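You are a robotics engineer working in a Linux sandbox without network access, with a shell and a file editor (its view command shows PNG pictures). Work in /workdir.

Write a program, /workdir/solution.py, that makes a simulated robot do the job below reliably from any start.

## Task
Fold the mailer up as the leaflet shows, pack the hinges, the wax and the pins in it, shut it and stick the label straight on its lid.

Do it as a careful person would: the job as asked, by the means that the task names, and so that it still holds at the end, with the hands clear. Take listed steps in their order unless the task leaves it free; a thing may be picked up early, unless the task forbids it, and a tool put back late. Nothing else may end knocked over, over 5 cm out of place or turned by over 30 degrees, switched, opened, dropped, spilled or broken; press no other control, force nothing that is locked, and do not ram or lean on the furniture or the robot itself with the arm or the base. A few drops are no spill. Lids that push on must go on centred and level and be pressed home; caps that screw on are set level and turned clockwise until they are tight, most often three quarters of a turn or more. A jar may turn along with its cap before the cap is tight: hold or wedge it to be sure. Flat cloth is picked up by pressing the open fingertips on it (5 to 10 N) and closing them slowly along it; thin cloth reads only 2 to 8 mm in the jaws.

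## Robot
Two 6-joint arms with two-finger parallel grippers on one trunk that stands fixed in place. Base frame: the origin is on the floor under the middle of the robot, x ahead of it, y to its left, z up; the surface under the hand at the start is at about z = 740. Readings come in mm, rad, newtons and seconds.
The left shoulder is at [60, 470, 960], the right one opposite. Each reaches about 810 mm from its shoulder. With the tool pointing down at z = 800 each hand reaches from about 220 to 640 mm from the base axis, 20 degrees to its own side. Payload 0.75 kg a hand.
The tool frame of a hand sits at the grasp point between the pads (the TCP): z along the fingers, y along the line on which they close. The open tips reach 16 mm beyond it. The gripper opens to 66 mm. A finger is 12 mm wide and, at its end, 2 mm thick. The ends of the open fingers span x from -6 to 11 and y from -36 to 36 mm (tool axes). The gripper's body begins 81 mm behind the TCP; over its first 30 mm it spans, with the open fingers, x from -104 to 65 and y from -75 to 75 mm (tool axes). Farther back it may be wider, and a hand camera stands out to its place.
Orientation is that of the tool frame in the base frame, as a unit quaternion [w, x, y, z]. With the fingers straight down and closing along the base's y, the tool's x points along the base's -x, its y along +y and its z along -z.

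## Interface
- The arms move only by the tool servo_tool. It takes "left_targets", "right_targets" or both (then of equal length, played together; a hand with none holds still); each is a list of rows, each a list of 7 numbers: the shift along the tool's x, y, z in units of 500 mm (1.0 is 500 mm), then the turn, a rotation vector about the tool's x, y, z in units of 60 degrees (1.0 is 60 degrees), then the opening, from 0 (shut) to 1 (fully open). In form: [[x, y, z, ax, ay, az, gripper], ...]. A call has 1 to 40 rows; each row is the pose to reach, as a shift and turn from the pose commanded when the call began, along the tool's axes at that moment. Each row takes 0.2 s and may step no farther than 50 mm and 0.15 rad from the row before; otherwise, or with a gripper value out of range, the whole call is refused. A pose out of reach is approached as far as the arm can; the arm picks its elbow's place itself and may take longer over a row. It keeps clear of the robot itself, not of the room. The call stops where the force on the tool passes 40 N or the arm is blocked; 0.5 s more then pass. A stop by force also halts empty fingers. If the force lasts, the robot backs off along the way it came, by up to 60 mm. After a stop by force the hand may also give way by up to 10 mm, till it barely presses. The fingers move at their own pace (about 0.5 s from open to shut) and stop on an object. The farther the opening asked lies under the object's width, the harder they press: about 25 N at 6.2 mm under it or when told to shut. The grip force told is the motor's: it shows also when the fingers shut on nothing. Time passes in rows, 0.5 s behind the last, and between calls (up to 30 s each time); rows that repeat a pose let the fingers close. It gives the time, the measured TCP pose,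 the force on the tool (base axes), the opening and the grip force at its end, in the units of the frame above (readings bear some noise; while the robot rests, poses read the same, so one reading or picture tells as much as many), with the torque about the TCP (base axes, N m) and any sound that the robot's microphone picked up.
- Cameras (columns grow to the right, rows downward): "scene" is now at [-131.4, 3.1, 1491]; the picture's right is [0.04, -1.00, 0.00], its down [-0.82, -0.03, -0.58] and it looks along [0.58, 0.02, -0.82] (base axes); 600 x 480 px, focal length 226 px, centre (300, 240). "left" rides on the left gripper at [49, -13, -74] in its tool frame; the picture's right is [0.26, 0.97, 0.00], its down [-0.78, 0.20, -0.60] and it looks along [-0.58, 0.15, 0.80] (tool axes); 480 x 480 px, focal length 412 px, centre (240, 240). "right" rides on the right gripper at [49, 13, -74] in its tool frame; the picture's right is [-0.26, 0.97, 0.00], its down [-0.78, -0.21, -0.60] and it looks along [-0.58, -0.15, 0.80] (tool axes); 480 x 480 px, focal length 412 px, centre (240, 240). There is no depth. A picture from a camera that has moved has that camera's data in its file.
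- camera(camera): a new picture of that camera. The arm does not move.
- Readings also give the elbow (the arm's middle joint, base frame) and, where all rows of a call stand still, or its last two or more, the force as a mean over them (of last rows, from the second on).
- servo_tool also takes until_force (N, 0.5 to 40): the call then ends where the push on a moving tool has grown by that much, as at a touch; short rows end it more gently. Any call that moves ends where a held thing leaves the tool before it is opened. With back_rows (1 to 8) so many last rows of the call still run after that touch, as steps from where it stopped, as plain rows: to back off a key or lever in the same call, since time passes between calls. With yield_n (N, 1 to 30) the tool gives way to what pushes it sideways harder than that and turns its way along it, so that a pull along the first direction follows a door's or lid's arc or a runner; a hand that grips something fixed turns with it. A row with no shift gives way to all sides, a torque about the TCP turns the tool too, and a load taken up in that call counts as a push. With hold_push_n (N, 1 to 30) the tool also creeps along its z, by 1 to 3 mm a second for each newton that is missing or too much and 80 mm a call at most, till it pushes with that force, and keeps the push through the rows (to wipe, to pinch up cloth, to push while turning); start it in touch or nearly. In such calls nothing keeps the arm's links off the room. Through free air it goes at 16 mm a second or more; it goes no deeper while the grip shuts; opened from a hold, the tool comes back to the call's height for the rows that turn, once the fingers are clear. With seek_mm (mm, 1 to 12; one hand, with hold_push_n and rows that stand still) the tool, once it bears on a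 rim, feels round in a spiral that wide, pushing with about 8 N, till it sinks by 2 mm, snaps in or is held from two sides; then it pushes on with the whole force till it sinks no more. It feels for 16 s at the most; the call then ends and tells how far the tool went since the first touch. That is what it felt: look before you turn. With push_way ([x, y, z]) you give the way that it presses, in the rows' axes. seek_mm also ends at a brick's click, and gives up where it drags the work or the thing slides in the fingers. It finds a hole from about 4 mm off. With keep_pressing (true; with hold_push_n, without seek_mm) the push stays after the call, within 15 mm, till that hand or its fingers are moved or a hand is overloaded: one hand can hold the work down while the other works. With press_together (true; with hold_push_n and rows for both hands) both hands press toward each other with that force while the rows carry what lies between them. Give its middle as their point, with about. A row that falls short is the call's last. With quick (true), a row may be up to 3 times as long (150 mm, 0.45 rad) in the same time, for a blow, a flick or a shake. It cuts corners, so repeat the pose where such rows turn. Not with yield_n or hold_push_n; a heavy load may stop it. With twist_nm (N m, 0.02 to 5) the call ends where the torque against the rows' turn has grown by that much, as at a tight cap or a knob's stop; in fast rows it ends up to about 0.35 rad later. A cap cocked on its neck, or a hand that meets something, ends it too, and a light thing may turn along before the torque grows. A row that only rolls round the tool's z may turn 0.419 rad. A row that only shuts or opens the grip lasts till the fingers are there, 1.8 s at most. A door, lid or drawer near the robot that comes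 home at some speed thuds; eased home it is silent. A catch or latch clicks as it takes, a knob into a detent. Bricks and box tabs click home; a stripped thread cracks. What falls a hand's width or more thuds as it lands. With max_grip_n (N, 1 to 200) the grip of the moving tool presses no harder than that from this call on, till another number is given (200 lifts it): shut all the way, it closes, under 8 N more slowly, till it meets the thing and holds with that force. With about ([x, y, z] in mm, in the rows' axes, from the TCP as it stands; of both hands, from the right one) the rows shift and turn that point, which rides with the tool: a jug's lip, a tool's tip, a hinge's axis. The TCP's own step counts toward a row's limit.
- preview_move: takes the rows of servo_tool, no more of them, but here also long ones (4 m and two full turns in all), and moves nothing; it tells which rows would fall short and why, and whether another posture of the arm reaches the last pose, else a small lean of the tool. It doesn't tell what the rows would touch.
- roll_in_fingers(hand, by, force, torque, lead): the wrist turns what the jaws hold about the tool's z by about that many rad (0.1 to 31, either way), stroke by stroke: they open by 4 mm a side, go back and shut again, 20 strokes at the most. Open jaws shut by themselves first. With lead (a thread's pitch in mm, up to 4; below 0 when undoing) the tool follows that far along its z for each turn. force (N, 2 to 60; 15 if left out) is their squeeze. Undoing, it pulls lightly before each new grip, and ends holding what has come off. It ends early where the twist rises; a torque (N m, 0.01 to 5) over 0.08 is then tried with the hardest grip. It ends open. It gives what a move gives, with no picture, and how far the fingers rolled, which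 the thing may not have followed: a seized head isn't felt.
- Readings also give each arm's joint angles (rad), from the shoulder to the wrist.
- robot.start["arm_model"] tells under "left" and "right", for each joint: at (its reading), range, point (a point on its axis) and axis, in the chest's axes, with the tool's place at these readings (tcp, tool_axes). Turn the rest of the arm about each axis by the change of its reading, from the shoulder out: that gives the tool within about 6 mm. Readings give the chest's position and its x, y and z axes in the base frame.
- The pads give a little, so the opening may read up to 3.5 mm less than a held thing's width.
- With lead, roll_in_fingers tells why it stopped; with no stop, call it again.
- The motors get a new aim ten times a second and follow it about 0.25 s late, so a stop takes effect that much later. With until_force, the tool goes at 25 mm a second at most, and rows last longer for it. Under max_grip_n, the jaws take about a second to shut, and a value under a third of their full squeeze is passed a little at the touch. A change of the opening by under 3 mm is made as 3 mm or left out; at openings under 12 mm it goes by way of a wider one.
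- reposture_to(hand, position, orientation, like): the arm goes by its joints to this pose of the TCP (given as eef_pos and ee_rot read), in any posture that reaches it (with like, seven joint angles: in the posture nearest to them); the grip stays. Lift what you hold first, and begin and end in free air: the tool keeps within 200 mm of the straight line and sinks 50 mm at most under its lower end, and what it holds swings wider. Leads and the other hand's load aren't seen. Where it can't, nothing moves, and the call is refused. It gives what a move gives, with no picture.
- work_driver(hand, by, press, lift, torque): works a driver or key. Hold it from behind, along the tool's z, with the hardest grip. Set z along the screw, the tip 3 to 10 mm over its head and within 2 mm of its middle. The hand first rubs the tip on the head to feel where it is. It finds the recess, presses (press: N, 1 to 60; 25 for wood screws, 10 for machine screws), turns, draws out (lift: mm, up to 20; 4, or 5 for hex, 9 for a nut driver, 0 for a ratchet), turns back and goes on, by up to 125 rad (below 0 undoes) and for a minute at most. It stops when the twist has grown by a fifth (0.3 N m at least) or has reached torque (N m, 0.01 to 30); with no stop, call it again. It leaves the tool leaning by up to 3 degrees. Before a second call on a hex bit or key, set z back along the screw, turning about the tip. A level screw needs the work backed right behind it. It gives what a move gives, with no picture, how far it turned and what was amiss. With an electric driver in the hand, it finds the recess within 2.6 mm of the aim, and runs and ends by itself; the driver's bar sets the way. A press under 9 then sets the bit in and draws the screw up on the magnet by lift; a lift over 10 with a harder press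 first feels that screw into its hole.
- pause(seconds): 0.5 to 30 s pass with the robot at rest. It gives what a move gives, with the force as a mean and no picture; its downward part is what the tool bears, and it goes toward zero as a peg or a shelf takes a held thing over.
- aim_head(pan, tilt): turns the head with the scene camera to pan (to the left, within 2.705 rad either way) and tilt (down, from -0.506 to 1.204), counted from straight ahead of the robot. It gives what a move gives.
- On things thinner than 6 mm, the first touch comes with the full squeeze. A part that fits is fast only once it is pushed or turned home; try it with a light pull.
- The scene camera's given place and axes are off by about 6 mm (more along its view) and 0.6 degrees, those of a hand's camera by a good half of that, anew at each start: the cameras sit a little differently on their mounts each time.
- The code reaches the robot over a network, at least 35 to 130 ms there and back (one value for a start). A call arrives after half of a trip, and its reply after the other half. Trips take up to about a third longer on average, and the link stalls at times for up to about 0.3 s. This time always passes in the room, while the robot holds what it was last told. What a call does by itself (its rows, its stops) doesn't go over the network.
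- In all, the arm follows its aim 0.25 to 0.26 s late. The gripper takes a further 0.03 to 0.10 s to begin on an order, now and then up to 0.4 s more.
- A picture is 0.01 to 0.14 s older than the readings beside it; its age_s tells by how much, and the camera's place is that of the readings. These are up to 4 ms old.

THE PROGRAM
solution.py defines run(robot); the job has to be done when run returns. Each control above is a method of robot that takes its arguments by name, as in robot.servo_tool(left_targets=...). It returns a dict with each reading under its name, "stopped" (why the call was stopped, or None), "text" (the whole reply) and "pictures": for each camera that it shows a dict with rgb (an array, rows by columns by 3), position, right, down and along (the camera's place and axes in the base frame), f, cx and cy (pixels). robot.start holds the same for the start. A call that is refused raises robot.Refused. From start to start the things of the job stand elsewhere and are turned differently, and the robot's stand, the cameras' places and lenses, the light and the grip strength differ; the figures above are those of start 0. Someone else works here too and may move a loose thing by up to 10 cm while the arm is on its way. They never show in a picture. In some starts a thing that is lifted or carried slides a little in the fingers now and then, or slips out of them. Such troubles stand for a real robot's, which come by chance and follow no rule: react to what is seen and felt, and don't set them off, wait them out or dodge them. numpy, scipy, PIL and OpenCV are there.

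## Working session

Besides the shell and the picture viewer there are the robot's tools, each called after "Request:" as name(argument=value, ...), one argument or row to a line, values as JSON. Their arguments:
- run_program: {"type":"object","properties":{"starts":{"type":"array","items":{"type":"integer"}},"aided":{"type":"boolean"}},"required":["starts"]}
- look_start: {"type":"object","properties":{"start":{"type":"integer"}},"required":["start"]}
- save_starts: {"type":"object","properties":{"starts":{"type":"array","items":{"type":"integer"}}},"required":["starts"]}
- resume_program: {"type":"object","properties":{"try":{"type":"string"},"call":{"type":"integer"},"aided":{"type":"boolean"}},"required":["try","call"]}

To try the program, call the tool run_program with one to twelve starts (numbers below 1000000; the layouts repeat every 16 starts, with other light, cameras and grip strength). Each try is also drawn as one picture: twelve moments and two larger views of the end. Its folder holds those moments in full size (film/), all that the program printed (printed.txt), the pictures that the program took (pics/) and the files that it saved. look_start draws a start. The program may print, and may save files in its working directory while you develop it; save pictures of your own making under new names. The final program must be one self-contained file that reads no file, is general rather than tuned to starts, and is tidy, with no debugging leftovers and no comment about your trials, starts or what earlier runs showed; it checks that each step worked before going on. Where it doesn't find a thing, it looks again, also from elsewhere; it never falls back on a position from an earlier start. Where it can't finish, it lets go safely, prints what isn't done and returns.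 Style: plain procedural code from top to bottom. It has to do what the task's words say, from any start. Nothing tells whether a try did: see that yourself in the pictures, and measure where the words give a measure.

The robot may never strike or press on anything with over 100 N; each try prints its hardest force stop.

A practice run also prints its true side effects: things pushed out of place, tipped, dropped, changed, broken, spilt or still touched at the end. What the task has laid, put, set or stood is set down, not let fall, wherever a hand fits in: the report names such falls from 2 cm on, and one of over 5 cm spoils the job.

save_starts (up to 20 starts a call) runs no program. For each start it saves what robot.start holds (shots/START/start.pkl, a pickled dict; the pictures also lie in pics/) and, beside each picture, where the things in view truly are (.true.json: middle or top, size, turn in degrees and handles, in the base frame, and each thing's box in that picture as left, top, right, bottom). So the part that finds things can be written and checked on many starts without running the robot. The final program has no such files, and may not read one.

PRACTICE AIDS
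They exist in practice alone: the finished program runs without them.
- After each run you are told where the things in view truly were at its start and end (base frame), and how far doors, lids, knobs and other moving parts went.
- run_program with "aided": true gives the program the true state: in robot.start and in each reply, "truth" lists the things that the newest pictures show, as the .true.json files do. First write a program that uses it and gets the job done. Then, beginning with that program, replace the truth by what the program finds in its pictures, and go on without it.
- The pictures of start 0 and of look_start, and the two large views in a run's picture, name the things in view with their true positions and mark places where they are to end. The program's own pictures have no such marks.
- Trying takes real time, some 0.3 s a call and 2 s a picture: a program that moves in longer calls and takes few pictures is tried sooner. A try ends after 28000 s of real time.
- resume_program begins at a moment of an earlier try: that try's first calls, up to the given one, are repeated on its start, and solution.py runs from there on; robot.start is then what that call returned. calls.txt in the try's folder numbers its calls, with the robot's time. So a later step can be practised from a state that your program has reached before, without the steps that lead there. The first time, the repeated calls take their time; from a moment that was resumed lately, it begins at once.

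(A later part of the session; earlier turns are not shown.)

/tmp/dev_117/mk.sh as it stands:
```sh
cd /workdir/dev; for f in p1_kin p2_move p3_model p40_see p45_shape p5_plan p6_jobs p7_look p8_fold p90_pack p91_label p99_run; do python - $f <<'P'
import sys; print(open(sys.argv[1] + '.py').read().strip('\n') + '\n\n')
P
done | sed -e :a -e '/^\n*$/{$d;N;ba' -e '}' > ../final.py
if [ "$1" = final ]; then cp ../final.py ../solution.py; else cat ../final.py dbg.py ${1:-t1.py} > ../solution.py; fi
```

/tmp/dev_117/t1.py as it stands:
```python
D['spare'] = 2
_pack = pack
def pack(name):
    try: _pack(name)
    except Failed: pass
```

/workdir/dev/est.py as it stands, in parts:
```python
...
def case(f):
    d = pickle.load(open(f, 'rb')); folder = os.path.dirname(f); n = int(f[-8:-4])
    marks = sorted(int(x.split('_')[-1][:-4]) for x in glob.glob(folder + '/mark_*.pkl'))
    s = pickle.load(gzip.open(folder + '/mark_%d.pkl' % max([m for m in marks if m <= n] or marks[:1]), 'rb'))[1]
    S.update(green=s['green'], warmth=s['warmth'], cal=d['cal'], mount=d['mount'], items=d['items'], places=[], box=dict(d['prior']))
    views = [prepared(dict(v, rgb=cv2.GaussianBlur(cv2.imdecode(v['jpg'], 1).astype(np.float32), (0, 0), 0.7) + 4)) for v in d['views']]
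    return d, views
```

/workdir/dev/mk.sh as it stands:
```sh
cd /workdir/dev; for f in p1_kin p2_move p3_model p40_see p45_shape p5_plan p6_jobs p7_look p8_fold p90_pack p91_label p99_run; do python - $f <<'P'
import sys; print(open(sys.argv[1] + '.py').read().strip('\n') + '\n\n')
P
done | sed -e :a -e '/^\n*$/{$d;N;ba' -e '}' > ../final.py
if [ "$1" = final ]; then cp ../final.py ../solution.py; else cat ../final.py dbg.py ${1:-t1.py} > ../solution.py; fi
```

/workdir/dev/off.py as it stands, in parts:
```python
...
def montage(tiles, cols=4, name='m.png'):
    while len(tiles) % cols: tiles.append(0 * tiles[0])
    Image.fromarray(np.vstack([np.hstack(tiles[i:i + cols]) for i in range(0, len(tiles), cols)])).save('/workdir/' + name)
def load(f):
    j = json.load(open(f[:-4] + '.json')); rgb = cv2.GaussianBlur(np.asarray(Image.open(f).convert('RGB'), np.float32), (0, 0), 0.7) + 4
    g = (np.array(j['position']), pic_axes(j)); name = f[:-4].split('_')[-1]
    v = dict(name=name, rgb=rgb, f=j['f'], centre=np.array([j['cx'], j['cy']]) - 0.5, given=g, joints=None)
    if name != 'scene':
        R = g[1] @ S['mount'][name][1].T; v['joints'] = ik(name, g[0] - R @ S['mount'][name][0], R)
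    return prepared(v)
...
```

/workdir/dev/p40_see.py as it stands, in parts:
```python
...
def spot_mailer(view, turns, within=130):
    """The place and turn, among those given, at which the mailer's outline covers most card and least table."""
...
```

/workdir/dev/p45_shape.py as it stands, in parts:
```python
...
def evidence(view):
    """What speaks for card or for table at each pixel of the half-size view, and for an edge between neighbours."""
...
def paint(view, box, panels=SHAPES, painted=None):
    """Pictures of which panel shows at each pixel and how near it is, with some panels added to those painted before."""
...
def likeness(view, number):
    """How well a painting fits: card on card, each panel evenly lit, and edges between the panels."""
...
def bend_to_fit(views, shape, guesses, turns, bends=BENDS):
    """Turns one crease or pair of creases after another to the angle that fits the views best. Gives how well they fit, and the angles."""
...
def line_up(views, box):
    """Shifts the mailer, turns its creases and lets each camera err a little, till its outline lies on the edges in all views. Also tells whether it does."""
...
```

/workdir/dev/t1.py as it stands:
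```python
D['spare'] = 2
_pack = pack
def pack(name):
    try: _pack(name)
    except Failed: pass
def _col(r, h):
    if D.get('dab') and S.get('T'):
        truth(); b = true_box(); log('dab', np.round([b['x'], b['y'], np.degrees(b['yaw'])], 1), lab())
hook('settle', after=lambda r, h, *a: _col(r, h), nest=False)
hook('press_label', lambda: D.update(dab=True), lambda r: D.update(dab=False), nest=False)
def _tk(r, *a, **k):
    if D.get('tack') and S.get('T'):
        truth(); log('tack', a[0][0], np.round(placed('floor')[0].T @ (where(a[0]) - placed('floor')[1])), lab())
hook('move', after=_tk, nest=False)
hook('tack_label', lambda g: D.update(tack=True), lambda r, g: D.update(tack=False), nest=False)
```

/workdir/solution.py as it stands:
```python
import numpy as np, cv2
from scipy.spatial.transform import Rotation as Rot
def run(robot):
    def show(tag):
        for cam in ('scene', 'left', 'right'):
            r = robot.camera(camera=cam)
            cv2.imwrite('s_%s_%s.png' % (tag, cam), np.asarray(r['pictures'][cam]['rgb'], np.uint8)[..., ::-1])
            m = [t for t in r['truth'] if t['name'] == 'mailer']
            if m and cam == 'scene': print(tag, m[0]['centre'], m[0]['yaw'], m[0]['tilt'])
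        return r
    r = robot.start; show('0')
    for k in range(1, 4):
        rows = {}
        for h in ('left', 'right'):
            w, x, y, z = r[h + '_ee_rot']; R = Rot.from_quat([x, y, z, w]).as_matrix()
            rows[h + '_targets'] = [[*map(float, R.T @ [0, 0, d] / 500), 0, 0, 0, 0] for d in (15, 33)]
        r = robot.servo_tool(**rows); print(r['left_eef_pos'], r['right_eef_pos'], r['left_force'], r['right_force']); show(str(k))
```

Request:
resume_program(
  try="122_start68",
  call=341,
  aided=true,
)

```text
start 68: the program ran to its end; ended at 852 s after 15 calls; force stops 0; side effects: parcel right front ear is still touched; picture: runs/124_start68/film.png
truly, at the start (base frame, mm): mailer middle [399.0, -9.0, 741.0], turned -4.0 degrees; hinges middle [354.0, 420.0, 753.0], turned -125.0 degrees; mailer inside top [400.0, -5.0, 743.0], turned -4.0 degrees; wax middle [537.0, 419.0, 750.0], turned 21.0 degrees; pins middle [606.0, 245.0, 752.0], turned -73.0 degrees; label middle [392.0, -232.0, 815.0], turned -113.0 degrees; mailer front wall middle [394.0, -90.0, 741.0], turned to 0.0 degrees (shut 90.0, open 0.0); mailer left front ear middle [276.0, -81.0, 741.0], turned to -0.0 degrees (shut 90.0, open 0.0); mailer left outer wall middle [274.0, 0.0, 741.0], turned to -0.0 degrees (shut 90.0, open 0.0); mailer left wall top middle [243.0, 2.0, 741.0], turned to 0.0 degrees (shut 90.0, open 0.0); mailer back wall middle [405.0, 73.0, 741.0], turned to -0.0 degrees (shut 90.0, open 0.0); mailer left back ear middle [287.0, 79.0, 741.0], turned to 0.0 degrees (shut 90.0, open 0.0); mailer left inner wall middle [213.0, 4.0, 741.0], turned to 0.0 degrees (shut 90.0, open 0.0); label feeder middle [436.0, -251.0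, 777.0], turned -113.0 degrees; mailer right front ear middle [512.0, -97.0, 741.0], turned to -0.0 degrees (shut 90.0, open 0.0); mailer tuck flap middle [416.0, 228.0, 741.0], turned to -0.0 degrees (shut 90.0, open 0.0)
truly, at the end (base frame, mm): mailer middle [352.0, 98.0, 785.0], turned -102.0 degrees; hinges middle [397.0, 622.0, 753.0], turned -180.0 degrees; mailer inside top [356.0, 97.0, 783.0], turned -102.0 degrees; wax middle [515.0, 630.0, 750.0], turned 0.0 degrees; pins middle [398.0, 526.0, 752.0], turned -180.0 degrees; label middle [392.0, -232.0, 815.0], turned -113.0 degrees; mailer right front ear middle [276.0, -7.0, 845.0], turned to -0.9 degrees (shut 90.0, open 0.0); mailer left outer wall middle [379.0, 221.0, 785.0], turned to 0.9 degrees (shut 90.0, open 0.0); mailer right outer wall middle [326.0, -26.0, 785.0], turned to 0.1 degrees (shut 90.0, open 0.0); mailer left wall top middle [386.0, 251.0, 785.0], turned to 0.2 degrees (shut 90.0, open 0.0); mailer right wall top middle [320.0, -56.0, 785.0], turned to 0.1 degrees (shut 90.0, open 0.0); mailer left back ear middle [436.0, 201.0, 753.0], turned to -5.8 degrees (shut 90.0, open 0.0); mailer left front ear middle [325.0, 224.0, 845.0], turned to 0.3 degrees (shut 90.0, open 0.0); mailer left inner wall middle [392.0, 280.0, 786.0], turned to 0.0 degrees (shut 90.0, open 0.0); mailer right inner wall middle [313.0, -86.0, 785.0], turned to -0.0 degrees (shut 90.0, open 0.0); mailer front wall middle [300.0, 109.0, 846.0], turned to 0.0 degrees (shut 90.0, open 0.0)
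truly, parts that move: mailer front wall turns from 90 (shut) to 0 (open) degrees: 0 at the start, 0 to 0 on the way, 0 at the end; mailer left front ear turns from 90 (shut) to 0 (open) degrees: -0 at the start, -0 to 0.3 on the way, 0.3 at the end; mailer left outer wall turns from 90 (shut) to 0 (open) degrees: -0 at the start, -0 to 0.9 on the way, 0.9 at the end; mailer left wall top turns from 90 (shut) to 0 (open) degrees: 0 at the start, 0 to 0.3 on the way, 0.2 at the end; mailer back wall turns from 90 (shut) to 0 (open) degrees: -0 at the start, -0 to -0 on the way, -0 at the end; mailer left back ear turns from 90 (shut) to 0 (open) degrees: 0 at the start, -9 to 0 on the way, -5.8 at the end; mailer left inner wall turns from 90 (shut) to 0 (open) degrees: 0 at the start, 0 to 0 on the way, 0 at the end; mailer right front ear turns from 90 (shut) to 0 (open) degrees: -0 at the start, -5 to -0 on the way, -0.9 at the end
0 [388.0, 79.0, 742.0] -113.0 0
[420.7, 200.7, 777.7] [287.4, -4.3, 784.8] [3.5, -2.3, -3.8] [0.7, 2.9, -3.5]
1 [381.0, 87.0, 755.0] -109.0 14
[418.0, 202.8, 809.1] [286.0, -6.5, 815.8] [0.2, -0.3, -3.0] [0.0, 1.0, -3.3]
2 [365.0, 92.0, 771.0] -104.0 31
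[418.0, 202.7, 841.2] [286.3, -5.6, 849.4] [-1.0, -0.3, -3.7] [0.1, 0.0, -3.4]
3 [352.0, 98.0, 785.0] -102.0 49
```

```bash
cd /workdir; grep -n "FOLD_WING\|FOLD_TUCK\|TUCK_IN\|END" runs/122_start72/log.txt; awk '$1>=1440 && $1<=1560' runs/122_start72/log.txt | cut -c1-170 | head -70
```

```text
191:1109  FOLD_WING ['wing-', 'wing+'] t=2961
222:1193  FOLD_WING ['wing+'] t=3173
271:1363  FOLD_TUCK ['tuck'] t=3528
305:1452  TUCK_IN ['lid'] t=3763
328:1505  TUCK_IN ['lid'] t=3874
358:1582  END t=4169 (245 166 -136 t18) front?90 back?89 lid?-6 tuck?59 i-?97 w-?111 i+?96 w+?70 ('label', array([ 67. , 455.2,  75. ]), 83, 0)
1441    w t l [-25 -14 162] [ 0 -1  2] F [-6  0  7] g2/24 | [-4 -7] 1 lid14 tuck60 w-79 w+90
1442   stroke 2N l e [ 0 -1  2] F [-6  0  7] g 2 24 (414 5 -67) front:89 back:91 lid:14 tuck:60 i-:97 w-:79 i+?96 w+:90
1444   w m l [-25 -14 162] [ 0 -1  2] F [0 0 1] g2/24 | [-4 -7] 1 lid14 tuck59 w-79 w+90
1446   w j l [-25 -13 162] [0 0 3] F [ 0  0 -1] g30/0 | [-4 -7] 1 lid6 tuck59 w-79 w+90
1448   w m l [-54 -57 172] [-1  1 -1] F [ 7 -1 -3] g30/0 | [-4 -7] 1 lid3 tuck61 w-79 w+90
1452  seen l [ 4.2 -7.3 -0.4] 2 (414 5 -67) front:89 back:91 tuck:61 i-:97 w-:79 i+?96 w+:90 
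1452  TUCK_IN ['lid'] t=3763
1452   by right 0.64
1460    w t r [  0  32 167] [ 0  0 -1] F [-6  9  0] g0/19 l [-62 101 129] [-3  1 -2] F [-1 -1  1] g66/0 | [-8 -1] 0 lid4 tuck62 w-79 w+90
1462    w t r [  1   5 158] [1 1 0] F [-5  7  0] g0/19 l [-62 101 129] [-3  1 -2] F [-1  0  1] g66/0 | [-8 -1] 0 lid17 tuck62 w-79 w+90
1464    w t r [  1 -19 144] [1 2 3] F [-3  6 -2] g0/19 l [-62 101 129] [-3  1 -3] F [-1  0  1] g66/0 | [-8 -1] 0 lid25 tuck74 w-80 w+90
1466    w t r [ -2 -42 119] [-2 -1  0] F [-3  4 -1] g0/19 l [-62 101 129] [-3  1 -3] F [-1 -1  1] g66/0 | [-8 -1] 0 lid3 tuck64 w-80 w+90
1467   stroke 1N r e [-2 -1  0] F [-3  4 -1] g 0 19 (414 5 -67) front:89 back:91 tuck:64 i-:97 w-:80 i+?96 w+:90
1469   w m r [ -2 -42 119] [-2 -1  0] F [-4  4 -1] g0/19 l [-6 48 78] [-3  5  3] F [-7 -4  3] g66/0 | [ -7 -23] 2 lid12 tuck63 w-80 w+90
1474   w m r [ -2 -42 119] [-2 -2  1] F [-3  2 -1] g0/19 l [ 1 42 70] [-3  6  2] F [-7 -3  2] g66/0 | [ -5 -33] 2 lid9 tuck63 w-80 w+90
1476   w m r [  0 -62 113] [ 0 -1 -1] F [-4  5 -3] g0/19 l [ 2 42 71] [-3  6  2] F [-6 -2  2] g66/0 | [ -5 -33] 2 lid9 tuck63 w-80 w+90
1478   w t r [  1 -51  96] [ 1  1 -1] F [0 0 2] g0/18 l [ 2 42 71] [-2  6  2] F [-6 -3  2] g66/0 | [ -5 -33] 2 lid9 tuck63 w-80 w+90
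1480   w t r [  1 -51  96] [ 1  1 -1] F [-1  1  2] g0/19 l [ 4 39 71] [0 4 3] F [-3  0  2] g66/0 | [ -5 -36] 2 lid9 tuck63 w-80 w+90
1482   w t r [ -1 -43  90] [-1  0  0] F [ 3 -3  3] g0/19 l [ 3 37 68] [-2  2 -1] F [-7 -3  3] g66/0 | [ -5 -38] 1 lid8 tuck63 w-80 w+90
1484   w t r [ -1 -31  88] [-1  0  1] F [ 3 -3  2] g0/19 l [ 4 38 67] [ 0  2 -1] F [-1  0  2] g66/0 | [ -5 -38] 1 lid8 tuck63 w-80 w+90
1486   w t r [ -1 -36  78] [-1  1  1] F [0 1 2] g0/19 l [ 3 33 63] [-1  0 -3] F [ 9  6 -2] g66/0 | [ -4 -46] 1 lid8 tuck63 w-80 w+90
1488   w t r [ -1 -42  71] [-1  1  0] F [0 1 2] g0/18 l [ 3 30 63] [-1 -1 -1] F [ 8  6 -4] g66/0 | [ -4 -51] 1 lid8 tuck63 w-80 w+90
1490   w t r [  0 -46  67] [0 0 1] F [-1  1  2] g0/19 l [ 4 29 63] [0 0 2] F [ 7  6 -2] g66/0 | [ -4 -55] 0 lid7 tuck63 w-80 w+90
1492   w t r [  0 -78  91] [0 0 1] F [-3  3 -3] g0/18 l [ 3 30 62] [-1  1  0] F [ 4  3 -1] g66/0 | [ -4 -55] 0 lid4 tuck63 w-80 w+90
1494    w t r [  0 -78  91] [0 0 1] F [-3  4 -3] g0/19 l [ 2 32 56] [-2  5 -2] F [ 7  5 -3] g66/0 | [ -4 -57] 2 lid8 tuck63 w-80 w+90
1496    w t r [  0 -79  91] [0 0 1] F [-3  3 -3] g0/19 l [ 3 25 52] [-1  0 -1] F [ 7  4 -2] g66/0 | [ -3 -66] 5 lid12 tuck63 w-80 w+90
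1497   stroke 1N l e [-1  0 -1] F [ 7  4 -2] g 66 0 (356 -25 -62) front:89 back:91 lid:12 tuck:63 i-:97 w-:80 i+?96 w+:90
1499   w m r [  0 -79  91] [0 0 2] F [-3  3 -3] g0/18 l [-14  31  74] [-1  1 -3] F [ 6  4 -2] g66/0 | [ -4 -68] 6 lid4 tuck63 w-80 w+90
1505  seen r [-20.1 -16.8   0.3] 2 (354 -25 -61) front:89 back:90 tuck:56 i-:97 w-:80 i+:96 w+:90 | lid-25 tuck+23
1505  TUCK_IN ['lid'] t=3874
1505   by right 0.95
1514    w t r [  2  95 156] [ 2  0 -2] F [-4 10  0] g0/19 l [-34 108 139] [-1 -1 -1] F [ 0 -1  2] g66/0 | [-5 26] 0 lid-1 tuck56 w-80 w+90
1516    w t r [  2  45 165] [2 1 1] F [-2  7 -1] g0/19 l [-34 108 138] [-1 -1 -2] F [-1 -1  1] g66/0 | [-5 26] 0 lid12 tuck56 w-80 w+90
1518    w t r [  0  -2 150] [0 1 2] F [-1  5  0] g0/19 l [-34 108 138] [-1 -1 -2] F [ 0 -2  1] g66/0 | [-5 26] 0 lid25 tuck64 w-80 w+90
1520    w t r [ -1 -36 117] [-1  2  4] F [0 1 1] g0/19 l [-34 108 138] [-1 -1 -2] F [-1 -1  1] g66/0 | [-4 27] 0 lid2 tuck64 w-80 w+90
1522    w t r [  1 -39 109] [ 1 -1 -4] F [ 0 -1  1] g0/19 l [-34 108 138] [-1 -1 -2] F [0 0 1] g66/0 | [-4 27] 0 lid2 tuck64 w-80 w+90
1524    w t r [ -1 -41 109] [-1 -3 -4] F [-1  2 -2] g0/18 l [-34 108 137] [-1 -1 -3] F [-1  0  1] g66/0 | [-4 27] 0 lid2 tuck64 w-80 w+90
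1526    w t r [  1 -39 113] [ 1 -2  0] F [-1  2 -3] g0/19 l [-34 108 137] [-1 -1 -3] F [-1 -2  1] g66/0 | [-4 27] 0 lid2 tuck64 w-80 w+90
1527   stroke 5N r e [ 1 -2  0] F [-1  2 -3] g 0 19 (355 -25 -61) front:90 back:91 tuck:64 i-?97 w-:80 i+:96 w+:90
1529   w m r [  1 -39 114] [ 1 -1  1] F [-2  1 -2] g0/20 l [ 0 43 77] [0 0 1] F [-8 -2  2] g66/0 | [-30 -33] 17 lid-2 tuck62 w-88 w+68
1534   w m r [  0 -39 115] [ 0 -1  2] F [-1  1 -2] g0/19 l [ 4 36 69] [-1  1  1] F [-7 -2  2] g66/0 | [-29 -32] 16 lid-2 tuck62 w-89 w+65
1536   w m r [ -3 -58 106] [-3  0  2] F [-2  4 -1] g0/18 l [ 4 36 69] [-1  1  1] F [-6 -1  1] g66/0 | [-29 -30] 13 lid-3 tuck62 w-104 w+61
1538   w t r [ -5 -54  96] [-5 -3 -1] F [ 0 -2  3] g0/19 l [ 4 36 69] [0 1 1] F [-6 -2  2] g66/0 | [-30 -31] 14 lid-1 tuck62 w-103 w+59
1540   w t r [  0 -42  89] [ 0  1 -1] F [ 1 -3  3] g0/19 l [ 4 36 69] [0 1 1] F [-5 -2  1] g66/0 | [-29 -31] 14 lid-4 tuck61 w-107 w+47
1542   w t r [  1 -30  87] [ 1  1 -1] F [ 1 -4  2] g0/19 l [ 5 36 69] [0 1 1] F [-5 -1  1] g66/0 | [-26 -31] 17 lid-6 tuck61 w-107 w+45
1544   w t r [  2 -35  77] [ 2  2 -1] F [0 0 2] g0/19 l [ 3 32 63] [-2  0 -2] F [ 9  2 -4] g66/0 | [-26 -31] 17 lid-6 tuck61 w-107 w+60
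1546   w t r [  2 -41  70] [ 2  1 -1] F [0 2 2] g0/19 l [ 4 31 62] [-1  1 -1] F [ 9  2 -3] g66/0 | [-27 -33] 15 lid-6 tuck61 w-108 w+71
1548   w t r [  2 -45  65] [ 2  1 -1] F [0 1 3] g0/19 l [ 3 28 60] [-1  0  0] F [ 9  3 -3] g66/0 | [-27 -35] 13 lid-6 tuck60 w-109 w+71
1550   w t r [ 23 -69  90] [0 0 0] F [-2  3 -4] g0/18 l [ 3 28 60] [-1  0  0] F [ 3  1 -3] g66/0 | [-28 -40] 7 lid-6 tuck60 w-111 w+70
1552    w t r [ 23 -69  90] [0 0 0] F [-2  3 -4] g0/18 l [ 5 25 57] [ 0 -1  0] F [ 9  2 -3] g66/0 | [-29 -41] 7 lid-6 tuck60 w-111 w+70
1554    w t r [ 23 -69  90] [ 0 -1  0] F [-1  3 -4] g0/19 l [ 5 23 53] [ 0 -1  1] F [ 8  2 -4] g66/0 | [-29 -41] 7 lid-6 tuck60 w-111 w+70
1555   stroke 1N l e [ 0 -1  1] F [ 8  2 -4] g 66 0 (284 -37 -54 t37) front:90 back:89 lid:-6 tuck:60 i-:97 w-:111 i+:96 w+:70
1557   w m r [ 23 -69  90] [ 0 -1  0] F [-1  2 -4] g0/19 l [-7 31 77] [-2  1 -2] F [ 8  1 -3] g66/0 | [-29 -41] 7 lid-6 tuck60 w-111 w+70
1559  ! None ['heard: thud, thud, thud, thud']
```

```bash
cd /workdir; for r in runs/119_start* runs/122_start*; do echo -n "$(basename $r) "; grep -B1 -m1 "FOLD_TUCK" $r/log.txt | head -1 | sed 's/.*) //' | sed 's/front[:?][0-9]* back[:?][0-9]* //; s/i[-+][:?][0-9]* //g' | cut -c1-80; done; for r in runs/122_start*; do echo -n "$(basename $r) "; grep -A12 -m1 "TUCK_IN" $r/log.txt | grep -m1 stroke | cut -c1-150; done
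```

```text
119_start44 lid:-39 tuck:18 w-:93 w+:93 
119_start45 lid:-36 tuck:17 w-:93 w+:86 
119_start46 lid:-36 tuck:17 w-:88 w+:95 
119_start47 lid:-39 tuck:18 w-:93 w+:92 
119_start48 lid:-34 tuck:17 w-:93 w+:93 
119_start49 lid:-36 tuck:19 w-:93 w+:89 
119_start52 119_start54 lid:-37 tuck:19 w-:93 w+:92 | tuck+6
119_start56 119_start57 lid:-34 tuck:17 w-:90 w+:90 
119_start58 lid:-35 tuck:18 w-:95 w+:96 
119_start59 lid:-39 tuck:17 w-:88 w+:92 
122_start61 lid:-35 tuck:17 w-:92 w+:88 
122_start63 122_start65 lid:-34 tuck:16 w-:92 w+:88 
122_start66 lid:-36 tuck:19 w-:92 w+:92 
122_start67 lid:-39 tuck:17 w-:92 w+:92 
122_start68 122_start69 lid:-36 tuck:18 w-:92 w+:91 
122_start71 lid:-35 tuck:18 w-:88 w+:88 
122_start72 lid:-32 tuck:18 w-:79 w+:91 
122_start73 lid:-40 tuck:18 w-:93 w+:94 
122_start74 lid:-34 tuck:18 w-:91 w+:91 
122_start75 lid:-36 tuck:19 w-:92 w+:92 
122_start61 1273   stroke 3N r e [0 0 3] F [ 0 -2  2] g 0 26 (341 48 -51) front:90 back:91 lid:45 tuck:70 i-?97 w-:92 i+:92 w+:88
122_start63 122_start65 1378   stroke 1N l e [-1  2  2] F [2 5 0] g 0 25 (433 35 -121) front:90 back:91 lid:48 tuck:70 i-:93 w-:92 i+:85 w+:88
122_start66 1281   stroke 3N r e [ 1 -2  1] F [-1  1  3] g 0 25 (424 9 54) front:89 back:91 lid:47 tuck:70 i-:93 w-:91 i+:90 w+:92
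122_start67 1290   stroke 1N r e [1 1 2] F [0 3 2] g 0 20 (373 12 -37) front:89 back:91 lid:45 tuck:64 i-:93 w-:92 i+:90 w+:92
122_start68 122_start69 1278   stroke 3N r e [ 1 -1  2] F [0 0 4] g 0 19 (422 17 46) front:89 back:91 lid:46 tuck:61 i-:97 w-:92 i+?91 w+:91
122_start71 1293   stroke 1N r e [ 0 -1  2] F [2 0 4] g 0 23 (382 26 52) front:89 back:91 lid:47 tuck:61 i-:93 w-:88 i+:92 w+:88
122_start72 1467   stroke 1N r e [-2 -1  0] F [-3  4 -1] g 0 19 (414 5 -67) front:89 back:91 tuck:64 i-:97 w-:80 i+?96 w+:90
122_start73 1480   stroke 1N r e [-1 -3 -2] F [ 2 -1  2] g 0 15 (374 53 54) front:89 back:91 lid:45 tuck:78 i-:94 w-:93 i+?91 w+:94
122_start74 1312   stroke 1N r e [ 1 -1  2] F [ 2 -1  4] g 0 26 (390 48 61) front:89 back:91 lid:45 tuck:70 i-:97 w-:91 i+?90 w+?91
122_start75 1325   stroke 1N r e [1 1 2] F [0 2 0] g 0 21 (422 0 -37) front:89 back:91 lid:45 tuck:64 i-:95 w-:92 i+?92 w+:92
```

```bash
cd /workdir; awk '$1>=1109 && $1<=1262' runs/122_start72/log.txt | cut -c1-150 | head -64
```

```text
1109  seen l [ 5.4 -6.6 -1.1] 3 (424 229 -106) front:89 back:89 lid:-32 tuck:18 i-:97 i+:96 
1109  FOLD_WING ['wing-', 'wing+'] t=2961
1111   route 15 [470.  45. 150.]
1111   slide jaws 12 l 15/15 [470.  45. 150.]
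1115   grip l 2.6 14.5
1127   seen l [ 4.5 -7.2 -0.7] 3 (466 53 151) front:89 back:89 lid:-32 tuck:18 i-:97 i+:96 
1127   by right 0.63
1138   grip r 2.2 23.7
1139   w j r [-121   91  114] [-1  0  1] F [-4 -6  0] g2/24 l [-1 11  3] [ 1 -2 -1] F [-5  3 17] g65/0 | [ 8 -6] 1 lid-34 w--1
1141    w t r [-118   82  122] [ 0 -1  3] F [3 5 1] g2/24 l [ 0 12  3] [ 1 -1 -1] F [-4  2 16] g65/0 | [ 8 -5] 1 lid-32 tuck18 w-18
1143    w t r [-113   73  127] [ 0 -2  3] F [3 6 3] g2/24 l [ 0 12  3] [ 1 -1 -1] F [-5  3 15] g65/0 | [ 8 -5] 1 lid-32 tuck18 w-38
1145    w t r [-104   68  130] [ 0 -2  3] F [3 6 2] g2/24 l [ 0 12  3] [ 1 -1 -1] F [-5  3 17] g65/0 | [ 8 -5] 1 lid-33 tuck18 w-58
1147    w t r [-93  66 132] [ 0 -2  3] F [2 3 2] g2/24 l [ 0 12  3] [ 1 -1 -1] F [-4  2 16] g65/0 | [ 8 -5] 1 lid-33 tuck18 w-78
1149    w t r [-81  67 132] [ 0 -3  2] F [-3 -9  1] g2/24 l [ 0 12  3] [ 1 -1 -1] F [-4  3 17] g65/0 | [ 8 -5] 1 lid-33 tuck18 w-99
1151    w t r [-71  73 129] [-1 -1  2] F [ -3 -10   3] g2/24 l [ 0 12  3] [ 1 -1 -1] F [-4  2 17] g65/0 | [ 8 -5] 1 lid-35 tuck18 w-120
1152   stroke 3N r e [-1 -1  2] F [ -3 -10   3] g 2 24 (466 54 151) front:89 back:88 lid:-35 tuck:18 i-:97 w-:120 i+:96
1155   w m r [-92  68 131] [1 0 1] F [1 4 0] g2/24 l [ 0 12  3] [ 1 -2 -1] F [-4  1 18] g65/0 | [ 8 -5] 1 lid-38 tuck18 w-80
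1157   w j r [-92  69 131] [0 0 1] F [-1 -1  0] g24/0 l [ 0 12  3] [ 2 -1 -1] F [-4  2 17] g65/0 | [ 8 -5] 1 lid-34 tuck18 w-68
1159   w m r [-122   90  116] [1 0 2] F [3 5 1] g56/0 l [ 0 12  3] [ 2 -2 -1] F [-4  2 18] g65/0 | [ 8 -5] 1 lid-34 w-68
1164    w t r [-107   89  114] [-4  2 -2] F [-4 -8 -3] g48/1 l [ 0 12  3] [ 2 -2 -1] F [-4  2 16] g65/0 | [ 8 -5] 1 lid-34 tuck18 w-72
1166    w t r [-94  87 116] [-7  3 -3] F [-6 -7 -2] g37/0 l [ 0 12  3] [ 2 -2 -1] F [-2  2 17] g65/0 | [ 8 -5] 1 lid-33 tuck18 w-99
1168    w t r [-91  86 116] [-4  3 -3] F [-4 -3 -4] g37/0 l [ 0 12  3] [ 2 -2 -1] F [-4  3 17] g65/0 | [ 8 -5] 1 lid-33 tuck18 w-105
1170    w t r [-80  83 121] [-5 -1  2] F [-5 -7 -2] g32/0 l [ 0 12  3] [ 2 -2 -1] F [-3  2 17] g65/0 | [ 8 -5] 1 lid-32 tuck18 w-128
1172    w t r [-64  83 120] [ 3 -2  2] F [-5 -6 -3] g25/1 l [ 0 12  3] [ 2 -2 -1] F [-4  1 16] g65/0 | [ 8 -5] 1 lid-36 tuck18 w-145
1174    w t r [-56  86 117] [ 6 -1  1] F [-4 -6  0] g16/1 l [ 0 12  3] [ 2 -2 -1] F [-3  2 16] g65/0 | [ 8 -5] 1 lid-36 tuck18 w-160
1176    w t r [-57  87 118] [ 5 -1  2] F [-2 -5 -2] g16/0 l [ 0 12  3] [ 2 -2 -1] F [-4  2 17] g65/0 | [ 8 -5] 1 lid-36 tuck18 w-161
1178    w t r [-57  86 118] [ 5 -1  2] F [ 0 -2  0] g16/1 l [ 0 12  3] [ 2 -2 -1] F [-4  3 16] g65/0 | [ 8 -5] 1 lid-36 tuck18 w-160
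1180    w t r [-58  86 118] [ 4 -2  2] F [ 1 -1  1] g16/1 l [ 0 12  3] [ 2 -2 -1] F [-4  2 16] g65/0 | [ 8 -5] 1 lid-35 tuck18 w-160
1182    w t r [-58  86 118] [ 4 -1  2] F [ 0 -1  2] g16/1 l [ 0 12  3] [ 2 -2 -1] F [-4  2 16] g65/0 | [ 8 -5] 1 lid-36 tuck18 w-160
1183   stroke 1N r e [ 4 -1  2] F [ 0 -1  2] g 16 1 (466 54 151) front:89 back:90 lid:-36 tuck:18 i-:97 w-:160 i+:96
1186   w m r [-103   85  120] [ 0 -3  4] F [3 4 3] g48/0 l [ 0 11  3] [ 2 -2 -1] F [-3  2 17] g65/0 | [ 8 -5] 1 lid-37 tuck18 w-80
1193  seen l [ 4.8 -7.3 -0.6] 2 (465 56 151) front:89 back:90 lid:-34 tuck:18 i-:97 w-:79 i+:96 
1193  FOLD_WING ['wing+'] t=3173
1193   by right 0.80
1204   grip r 2.0 24.0
1205   w j r [120  93 113] [0 0 1] F [ 0 -4  1] g2/24 l [-1 11  3] [ 1 -3 -2] F [ 0  3 18] g65/0 | [ 8 -8] 2 lid-35 w+-0
1207    w t r [118  83 120] [ 0 -1  2] F [0 5 1] g2/24 l [-1 11  2] [ 1 -3 -2] F [ 1  1 18] g65/0 | [ 8 -8] 2 lid-34 w+18
1209    w t r [113  74 126] [ 0 -3  3] F [-3  5  3] g2/24 l [-1 11  2] [ 1 -3 -2] F [ 1  3 18] g65/0 | [ 8 -8] 2 lid-34 w+38
1211    w t r [103  69 130] [ 0 -3  3] F [-1  4  2] g2/24 l [-1 11  2] [ 1 -3 -2] F [ 0  1 18] g65/0 | [ 8 -8] 2 lid-34 w+59
1213    w t r [ 92  68 132] [-1 -1  2] F [0 3 1] g2/24 l [-1 11  3] [ 1 -3 -2] F [-1  2 16] g65/0 | [ 8 -8] 2 tuck18 w+79
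1215    w t r [ 81  68 132] [-1 -2  2] F [0 4 2] g2/24 l [-1 11  3] [ 1 -3 -2] F [ 0  1 18] g65/0 | [ 8 -8] 2 lid-35 tuck18 w+100
1217    w t r [ 70  71 129] [-1 -3  3] F [0 3 5] g2/24 l [-1 11  2] [ 1 -3 -2] F [-1  1 17] g65/0 | [ 8 -8] 2 lid-35 tuck18 w+120
1219    w t r [ 69  73 129] [-1 -1  2] F [1 2 4] g2/23 l [-1 11  2] [ 1 -3 -2] F [-1  1 18] g65/0 | [ 8 -8] 2 lid-36 tuck18 w+120
1220   stroke 3N r e [-1 -1  2] F [1 2 4] g 2 23 (467 59 152) front:89 back:88 lid:-36 tuck:18 i-:97 w-?79 i+:96 w+:120
1223   w m r [ 92  70 130] [-1  1  1] F [ 0 -6  1] g2/24 l [-1 10  2] [ 1 -3 -2] F [-1  2 17] g65/0 | [ 8 -8] 2 tuck18 w+80
1225   w j r [ 92  71 130] [-1  2  1] F [-1  4 -1] g24/0 l [-1 10  2] [ 1 -3 -2] F [ 0  1 18] g65/0 | [ 8 -8] 2 tuck18 w+69
1227   w m r [124  91 113] [ 1  0 -1] F [0 5 0] g56/0 l [-1 10  2] [ 1 -3 -2] F [-2  2 18] g65/0 | [ 8 -8] 2 lid-34 w+69
1232    w t r [105  88 117] [ 2 -1  2] F [0 5 1] g48/0 l [-1 10  2] [ 1 -3 -2] F [-2  2 18] g65/0 | [ 8 -8] 2 lid-34 w+74
1234    w t r [ 94  85 118] [ 7  0 -1] F [1 6 2] g37/0 l [-1 10  2] [ 1 -3 -2] F [-3  2 18] g65/0 | [ 8 -8] 2 tuck18 w+95
1236    w t r [ 92  84 118] [5 0 0] F [2 5 2] g37/0 l [-1 10  2] [ 1 -3 -2] F [-2  1 17] g65/0 | [ 8 -8] 2 lid-33 tuck18 w+102
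1238    w t r [ 83  84 118] [ 8 -1  0] F [3 4 0] g32/0 l [-1 10  2] [ 1 -3 -2] F [-2  1 18] g65/0 | [ 8 -8] 2 lid-33 tuck18 w+124
1240    w t r [ 75  84 118] [ 0 -1  0] F [2 2 2] g32/0 l [-1 10  2] [ 1 -3 -2] F [-1  2 19] g65/0 | [ 8 -8] 2 lid-34 tuck18 w+135
1242    w t r [ 64  85 116] [-3 -1 -1] F [ 2 -4  1] g25/0 l [-1 10  2] [ 1 -3 -2] F [-2  2 18] g65/0 | [ 8 -8] 2 lid-38 tuck18 w+147
1244    w t r [ 57  89 114] [-5  1 -2] F [ 0 -5 -2] g16/0 l [-1 10  2] [ 1 -3 -2] F [-1  1 18] g65/0 | [ 8 -8] 2 lid-38 tuck18 w+161
1246    w t r [ 57  89 114] [-5  1 -1] F [-1 -6 -2] g16/0 l [-1 10  2] [ 1 -3 -2] F [-2  1 18] g65/0 | [ 8 -8] 2 lid-38 tuck18 w+161
1248    w t r [ 57  89 114] [-5  1 -1] F [-2 -4  0] g16/1 l [-1 10  2] [ 1 -3 -2] F [-1  1 18] g65/0 | [ 8 -8] 2 lid-38 tuck18 w+160
1250    w t r [ 57  89 114] [-5  1 -1] F [-1 -3  0] g16/1 l [-1 10  2] [ 1 -3 -2] F [ 0  2 18] g65/0 | [ 8 -8] 2 lid-38 tuck18 w+160
1252    w t r [ 58  89 115] [-4  1 -1] F [-1 -4  0] g16/0 l [-1 10  2] [ 1 -3 -2] F [-2  1 18] g65/0 | [ 8 -8] 2 lid-38 tuck18 w+160
1253   stroke 0N r e [-4  1 -1] F [-1 -4  0] g 16 0 (467 59 152) front:89 back:90 lid:-38 tuck:18 i-:97 w-?79 i+:96 w+:160
1256   w m r [102  89 114] [-1  1 -2] F [-1 -7 -2] g48/0 l [-1 10  2] [ 1 -3 -2] F [-1  1 19] g65/0 | [ 8 -8] 2 lid-34 w+91
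```

```bash
cd /workdir; python - <<'EOF'
import glob, pickle, re, numpy as np
errs = []
for f in sorted(glob.glob('runs/119_start*/log.txt') + glob.glob('runs/122_start*/log.txt') + glob.glob('runs/117_start*/log.txt')):
    L = open(f).read().split('\n'); out = []
    for i, l in enumerate(L):
        if 'FOLD_WING' in l:
            part = []
            for x in L[i + 1:]:
                if 'FOLD_' in x or 'PACK' in x: break
                part.append(x)
            seen = [x for x in part if ' seen ' in x]
            if not seen: continue
            try: d = pickle.load(open(f[:-7] + 'views_%04d.pkl' % int(seen[-1].split()[0]), 'rb'))
            except Exception: continue
            w = [k for k in ('wing-', 'wing+') if d['prior'][k] == 90.0]
            if not w: continue
            w = w[0]; mx = max([int(m) for x in part for m in re.findall(r' w\%s(\d+)' % w[-1], x)] or [0])
            n = sum(' w t ' in x for x in part)
            out.append('%s max%d n%d true%.0f got%.0f' % (w[-1], mx, n, d['true'][w], d['got'][w])); errs.append(d['got'][w] - d['true'][w])
    if out: print(f.split('/')[1], ' | '.join(out))
print(np.mean(errs), np.std(errs))
EOF
```

```text
117_start34 + max153 n13 true93 got94 | - max155 n18 true94 got95
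117_start35 + max157 n11 true92 got91 | - max158 n11 true93 got93
117_start37 + max155 n15 true91 got91 | - max155 n11 true94 got94
117_start39 + max157 n11 true92 got95 | - max161 n11 true94 got94
119_start44 + max158 n13 true93 got94 | - max159 n11 true93 got94
119_start45 - max160 n11 true94 got95 | + max157 n16 true86 got84
119_start46 + max158 n13 true95 got96 | - max157 n19 true88 got90
119_start47 + max154 n11 true92 got93 | - max159 n11 true93 got94
119_start48 + max159 n11 true93 got95 | - max159 n11 true93 got96
119_start49 + max152 n15 true90 got91 | - max159 n11 true93 got95
119_start54 + max158 n11 true92 got94 | - max158 n11 true93 got94
119_start56 + max120 n18 true68 got69 | + max160 n13 true81 got82 | - max119 n22 true70 got74 | - max120 n18 true71 got74
119_start57 - max156 n11 true90 got91 | + max154 n15 true90 got92
119_start58 + max162 n14 true96 got98 | - max160 n15 true95 got97
119_start59 - max157 n11 true88 got90 | + max157 n13 true92 got93
122_start61 + max155 n11 true88 got90 | - max156 n11 true92 got94
122_start65 + max157 n13 true89 got91 | - max156 n14 true92 got93
122_start66 + max157 n11 true92 got94 | - max162 n13 true92 got95
122_start67 + max157 n11 true93 got93 | - max157 n11 true92 got95
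122_start69 + max156 n12 true92 got93 | - max160 n12 true92 got94
122_start71 + max156 n13 true88 got90 | - max156 n11 true88 got90
122_start72 - max161 n16 true79 got82 | + max161 n18 true91 got89
122_start73 - max159 n11 true93 got94 | + max159 n12 true94 got96
122_start74 - max156 n13 true92 got93 | + max160 n17 true91 got92
122_start75 + max156 n13 true92 got94 | - max157 n11 true93 got93
1.3346384723223887 1.1524170356422843
```

```bash
cd /workdir; sh dev/mk.sh t1.py; cat dev/vw.py | head -30; sed -n '/^def spot_mailer/,/^def [a-z_]*(/p' dev/p40_see.py
```

```text
exec(open('/workdir/dev/est.py').read())
res = pickle.load(open('/workdir/dev/ev.pkl', 'rb')); tiles = []
for a in sys.argv[1:]:
    r = next(r for r in res if r['f'].replace('start', '').replace('/views', '').endswith(a + '.pkl')); d, views = case(r['f'])
    for v in views:
        im = np.ascontiguousarray(v['rgb'].clip(0, 255).astype(np.uint8)); n = cv2.resize(paint(evidence(v), r['box'])[0], None, fx=2, fy=2, interpolation=0)
        im[1:][np.diff(n, axis=0) != 0] = (255, 0, 0); im[:, 1:][np.diff(n, axis=1) != 0] = (255, 0, 0)
        c = cv2.resize(lens(v['name'])['clear'], None, fx=2, fy=2, interpolation=0); im[:, 1:][np.diff(c, axis=1) != 0] = (0, 0, 255)
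        tiles.append(cv2.resize(im, (320, 320), interpolation=cv2.INTER_AREA))
montage(tiles, 4)
def spot_mailer(view, turns, within=130):
    """The place and turn, among those given, at which the mailer's outline covers most card and least table."""
    table, card = table_and_card(view)
    picture, best = card.astype(np.float32) - table, (-np.inf,)
    for yaw in turns:
        box = dict(S['box'], yaw=yaw)
        stamp = shadow(view, box).astype(np.float32)
        stamp = 2 * stamp - cv2.dilate(stamp, np.ones((9, 9)))
        x, y, w, h = cv2.boundingRect((stamp != 0).astype(np.uint8))
        scores = cv2.matchTemplate(picture, stamp[y:y + h, x:x + w], cv2.TM_CCORR)
        row, column = (np.indices(scores.shape) - [[[y]], [[x]]]) * CELL
        k = np.unravel_index(np.where(np.hypot(row, column) < within, scores, -np.inf).argmax(), scores.shape)
        best = max(best, (scores[k] / np.abs(stamp).sum(), box['x'] + row[k], box['y'] + column[k], yaw))
    return best


ITEMS = {'wax': (85, 36, 20), 'hinges': (88, 44, 26), 'pins': (60, 40, 24)}


def item_corners(place, size):
```

```bash
cd /workdir; cat > dev/b1.py <<'EOF'
exec(open('/workdir/dev/est.py').read())
f = sys.argv[1]; d, views = case(f); S['fast'] = d['fast']
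def st(b): return '(%.0f %.0f %.0f) lid %.0f tuck %.0f w %.0f %.0f' % (b['x'], b['y'], np.degrees(b['yaw']), b['lid'], b['tuck'], b['wing-'], b['wing+'])
print('true', st(d['true']), 'got', st(d['got']))
small = [evidence(v) for v in views]
def total(b, hs): return round(sum(likeness(h, paint(h, b)[0]) for h in hs))
for g in d['guesses']:
    S['box'] = dict(g); r = [spot_mailer(v, g['yaw'] + np.radians(np.arange(-24, 25, 3))) for v in views]; _, x, y, yaw = max(r)
    b, moved, ok = line_up(views, dict(g, x=x, y=y, yaw=yaw)); hs = [dict(h, eye=v['eye'], axes=v['axes']) for h, v in zip(small, moved)]
    m, b2 = bend_to_fit(hs, b, d['guesses'], (0, -6, 6, -12, 12))
    print(st(g), [np.round([a[0] * 100, a[1], a[2], a[3] * 57.3]) for a in r], st(b), ok, round(m), st(b2))
tb = {k: v for k, v in d['true'].items() if k != 'tilt'}
b, moved, ok = line_up(views, tb); print('from truth', st(b), ok, total(b, [dict(h, eye=v['eye'], axes=v['axes']) for h, v in zip(small, moved)]), 'got', total(d['got'], small))
tiles = []
for box in (d['got'], b):
  for v in views:
    im = np.ascontiguousarray(v['rgb'].clip(0, 255).astype(np.uint8)); n = cv2.resize(paint(evidence(v), box)[0], None, fx=2, fy=2, interpolation=0)
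    im[1:][np.diff(n, axis=0) != 0] = (255, 0, 0); im[:, 1:][np.diff(n, axis=1) != 0] = (255, 0, 0)
    tiles.append(cv2.resize(im, (360, 360), interpolation=cv2.INTER_AREA))
montage(tiles, len(views))
EOF
python dev/b1.py runs/122_start72/views_1505.pkl; grep -n "def montage" -A6 dev/off.py
```

```text
true (354 -25 -61) lid -4 tuck 56 w 80 90 got (334 -42 -61) lid -28 tuck 80 w 82 88
(418 -2 -67) lid 86 tuck 88 w 80 93 [array([ 56., 438., 126., -61.]), array([ 65., 498.,  50., -61.])] (483 37 -62) lid 86 tuck 88 w 80 93 False 14765 (483 37 -62) lid 86 tuck 52 w 80 93
(418 -2 -67) lid 51 tuck 54 w 80 93 [array([ 61., 430.,  98., -79.]), array([ 67., 498.,  50., -61.])] (480 35 -61) lid 53 tuck 54 w 80 93 False 16504 (480 35 -61) lid 53 tuck 42 w 74 93
(418 -2 -67) lid 28 tuck 58 w 80 93 [array([ 54., 386.,  34., -46.]), array([ 70., 430.,  18., -61.])] (422 8 -61) lid 29 tuck 57 w 79 93 False 25354 (422 8 -61) lid 29 tuck 69 w 85 87
(418 -2 -67) lid 5 tuck 60 w 80 93 [array([ 44., 306., -58., -64.]), array([ 52., 322., -42., -58.])] (332 -43 -61) lid 7 tuck 60 w 83 93 False 30403 (332 -43 -61) lid -17 tuck 72 w 83 81
from truth (360 -27 -62) lid -3 tuck 56 w 81 91 True 38800 got 34156
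32:def montage(tiles, cols=4, name='m.png'):
33-    while len(tiles) % cols: tiles.append(0 * tiles[0])
34-    Image.fromarray(np.vstack([np.hstack(tiles[i:i + cols]) for i in range(0, len(tiles), cols)])).save('/workdir/' + name)
35-def load(f):
36-    j = json.load(open(f[:-4] + '.json')); rgb = cv2.GaussianBlur(np.asarray(Image.open(f).convert('RGB'), np.float32), (0, 0), 0.7) + 4
37-    g = (np.array(j['position']), pic_axes(j)); name = f[:-4].split('_')[-1]
38-    v = dict(name=name, rgb=rgb, f=j['f'], centre=np.array([j['cx'], j['cy']]) - 0.5, given=g, joints=None)
```

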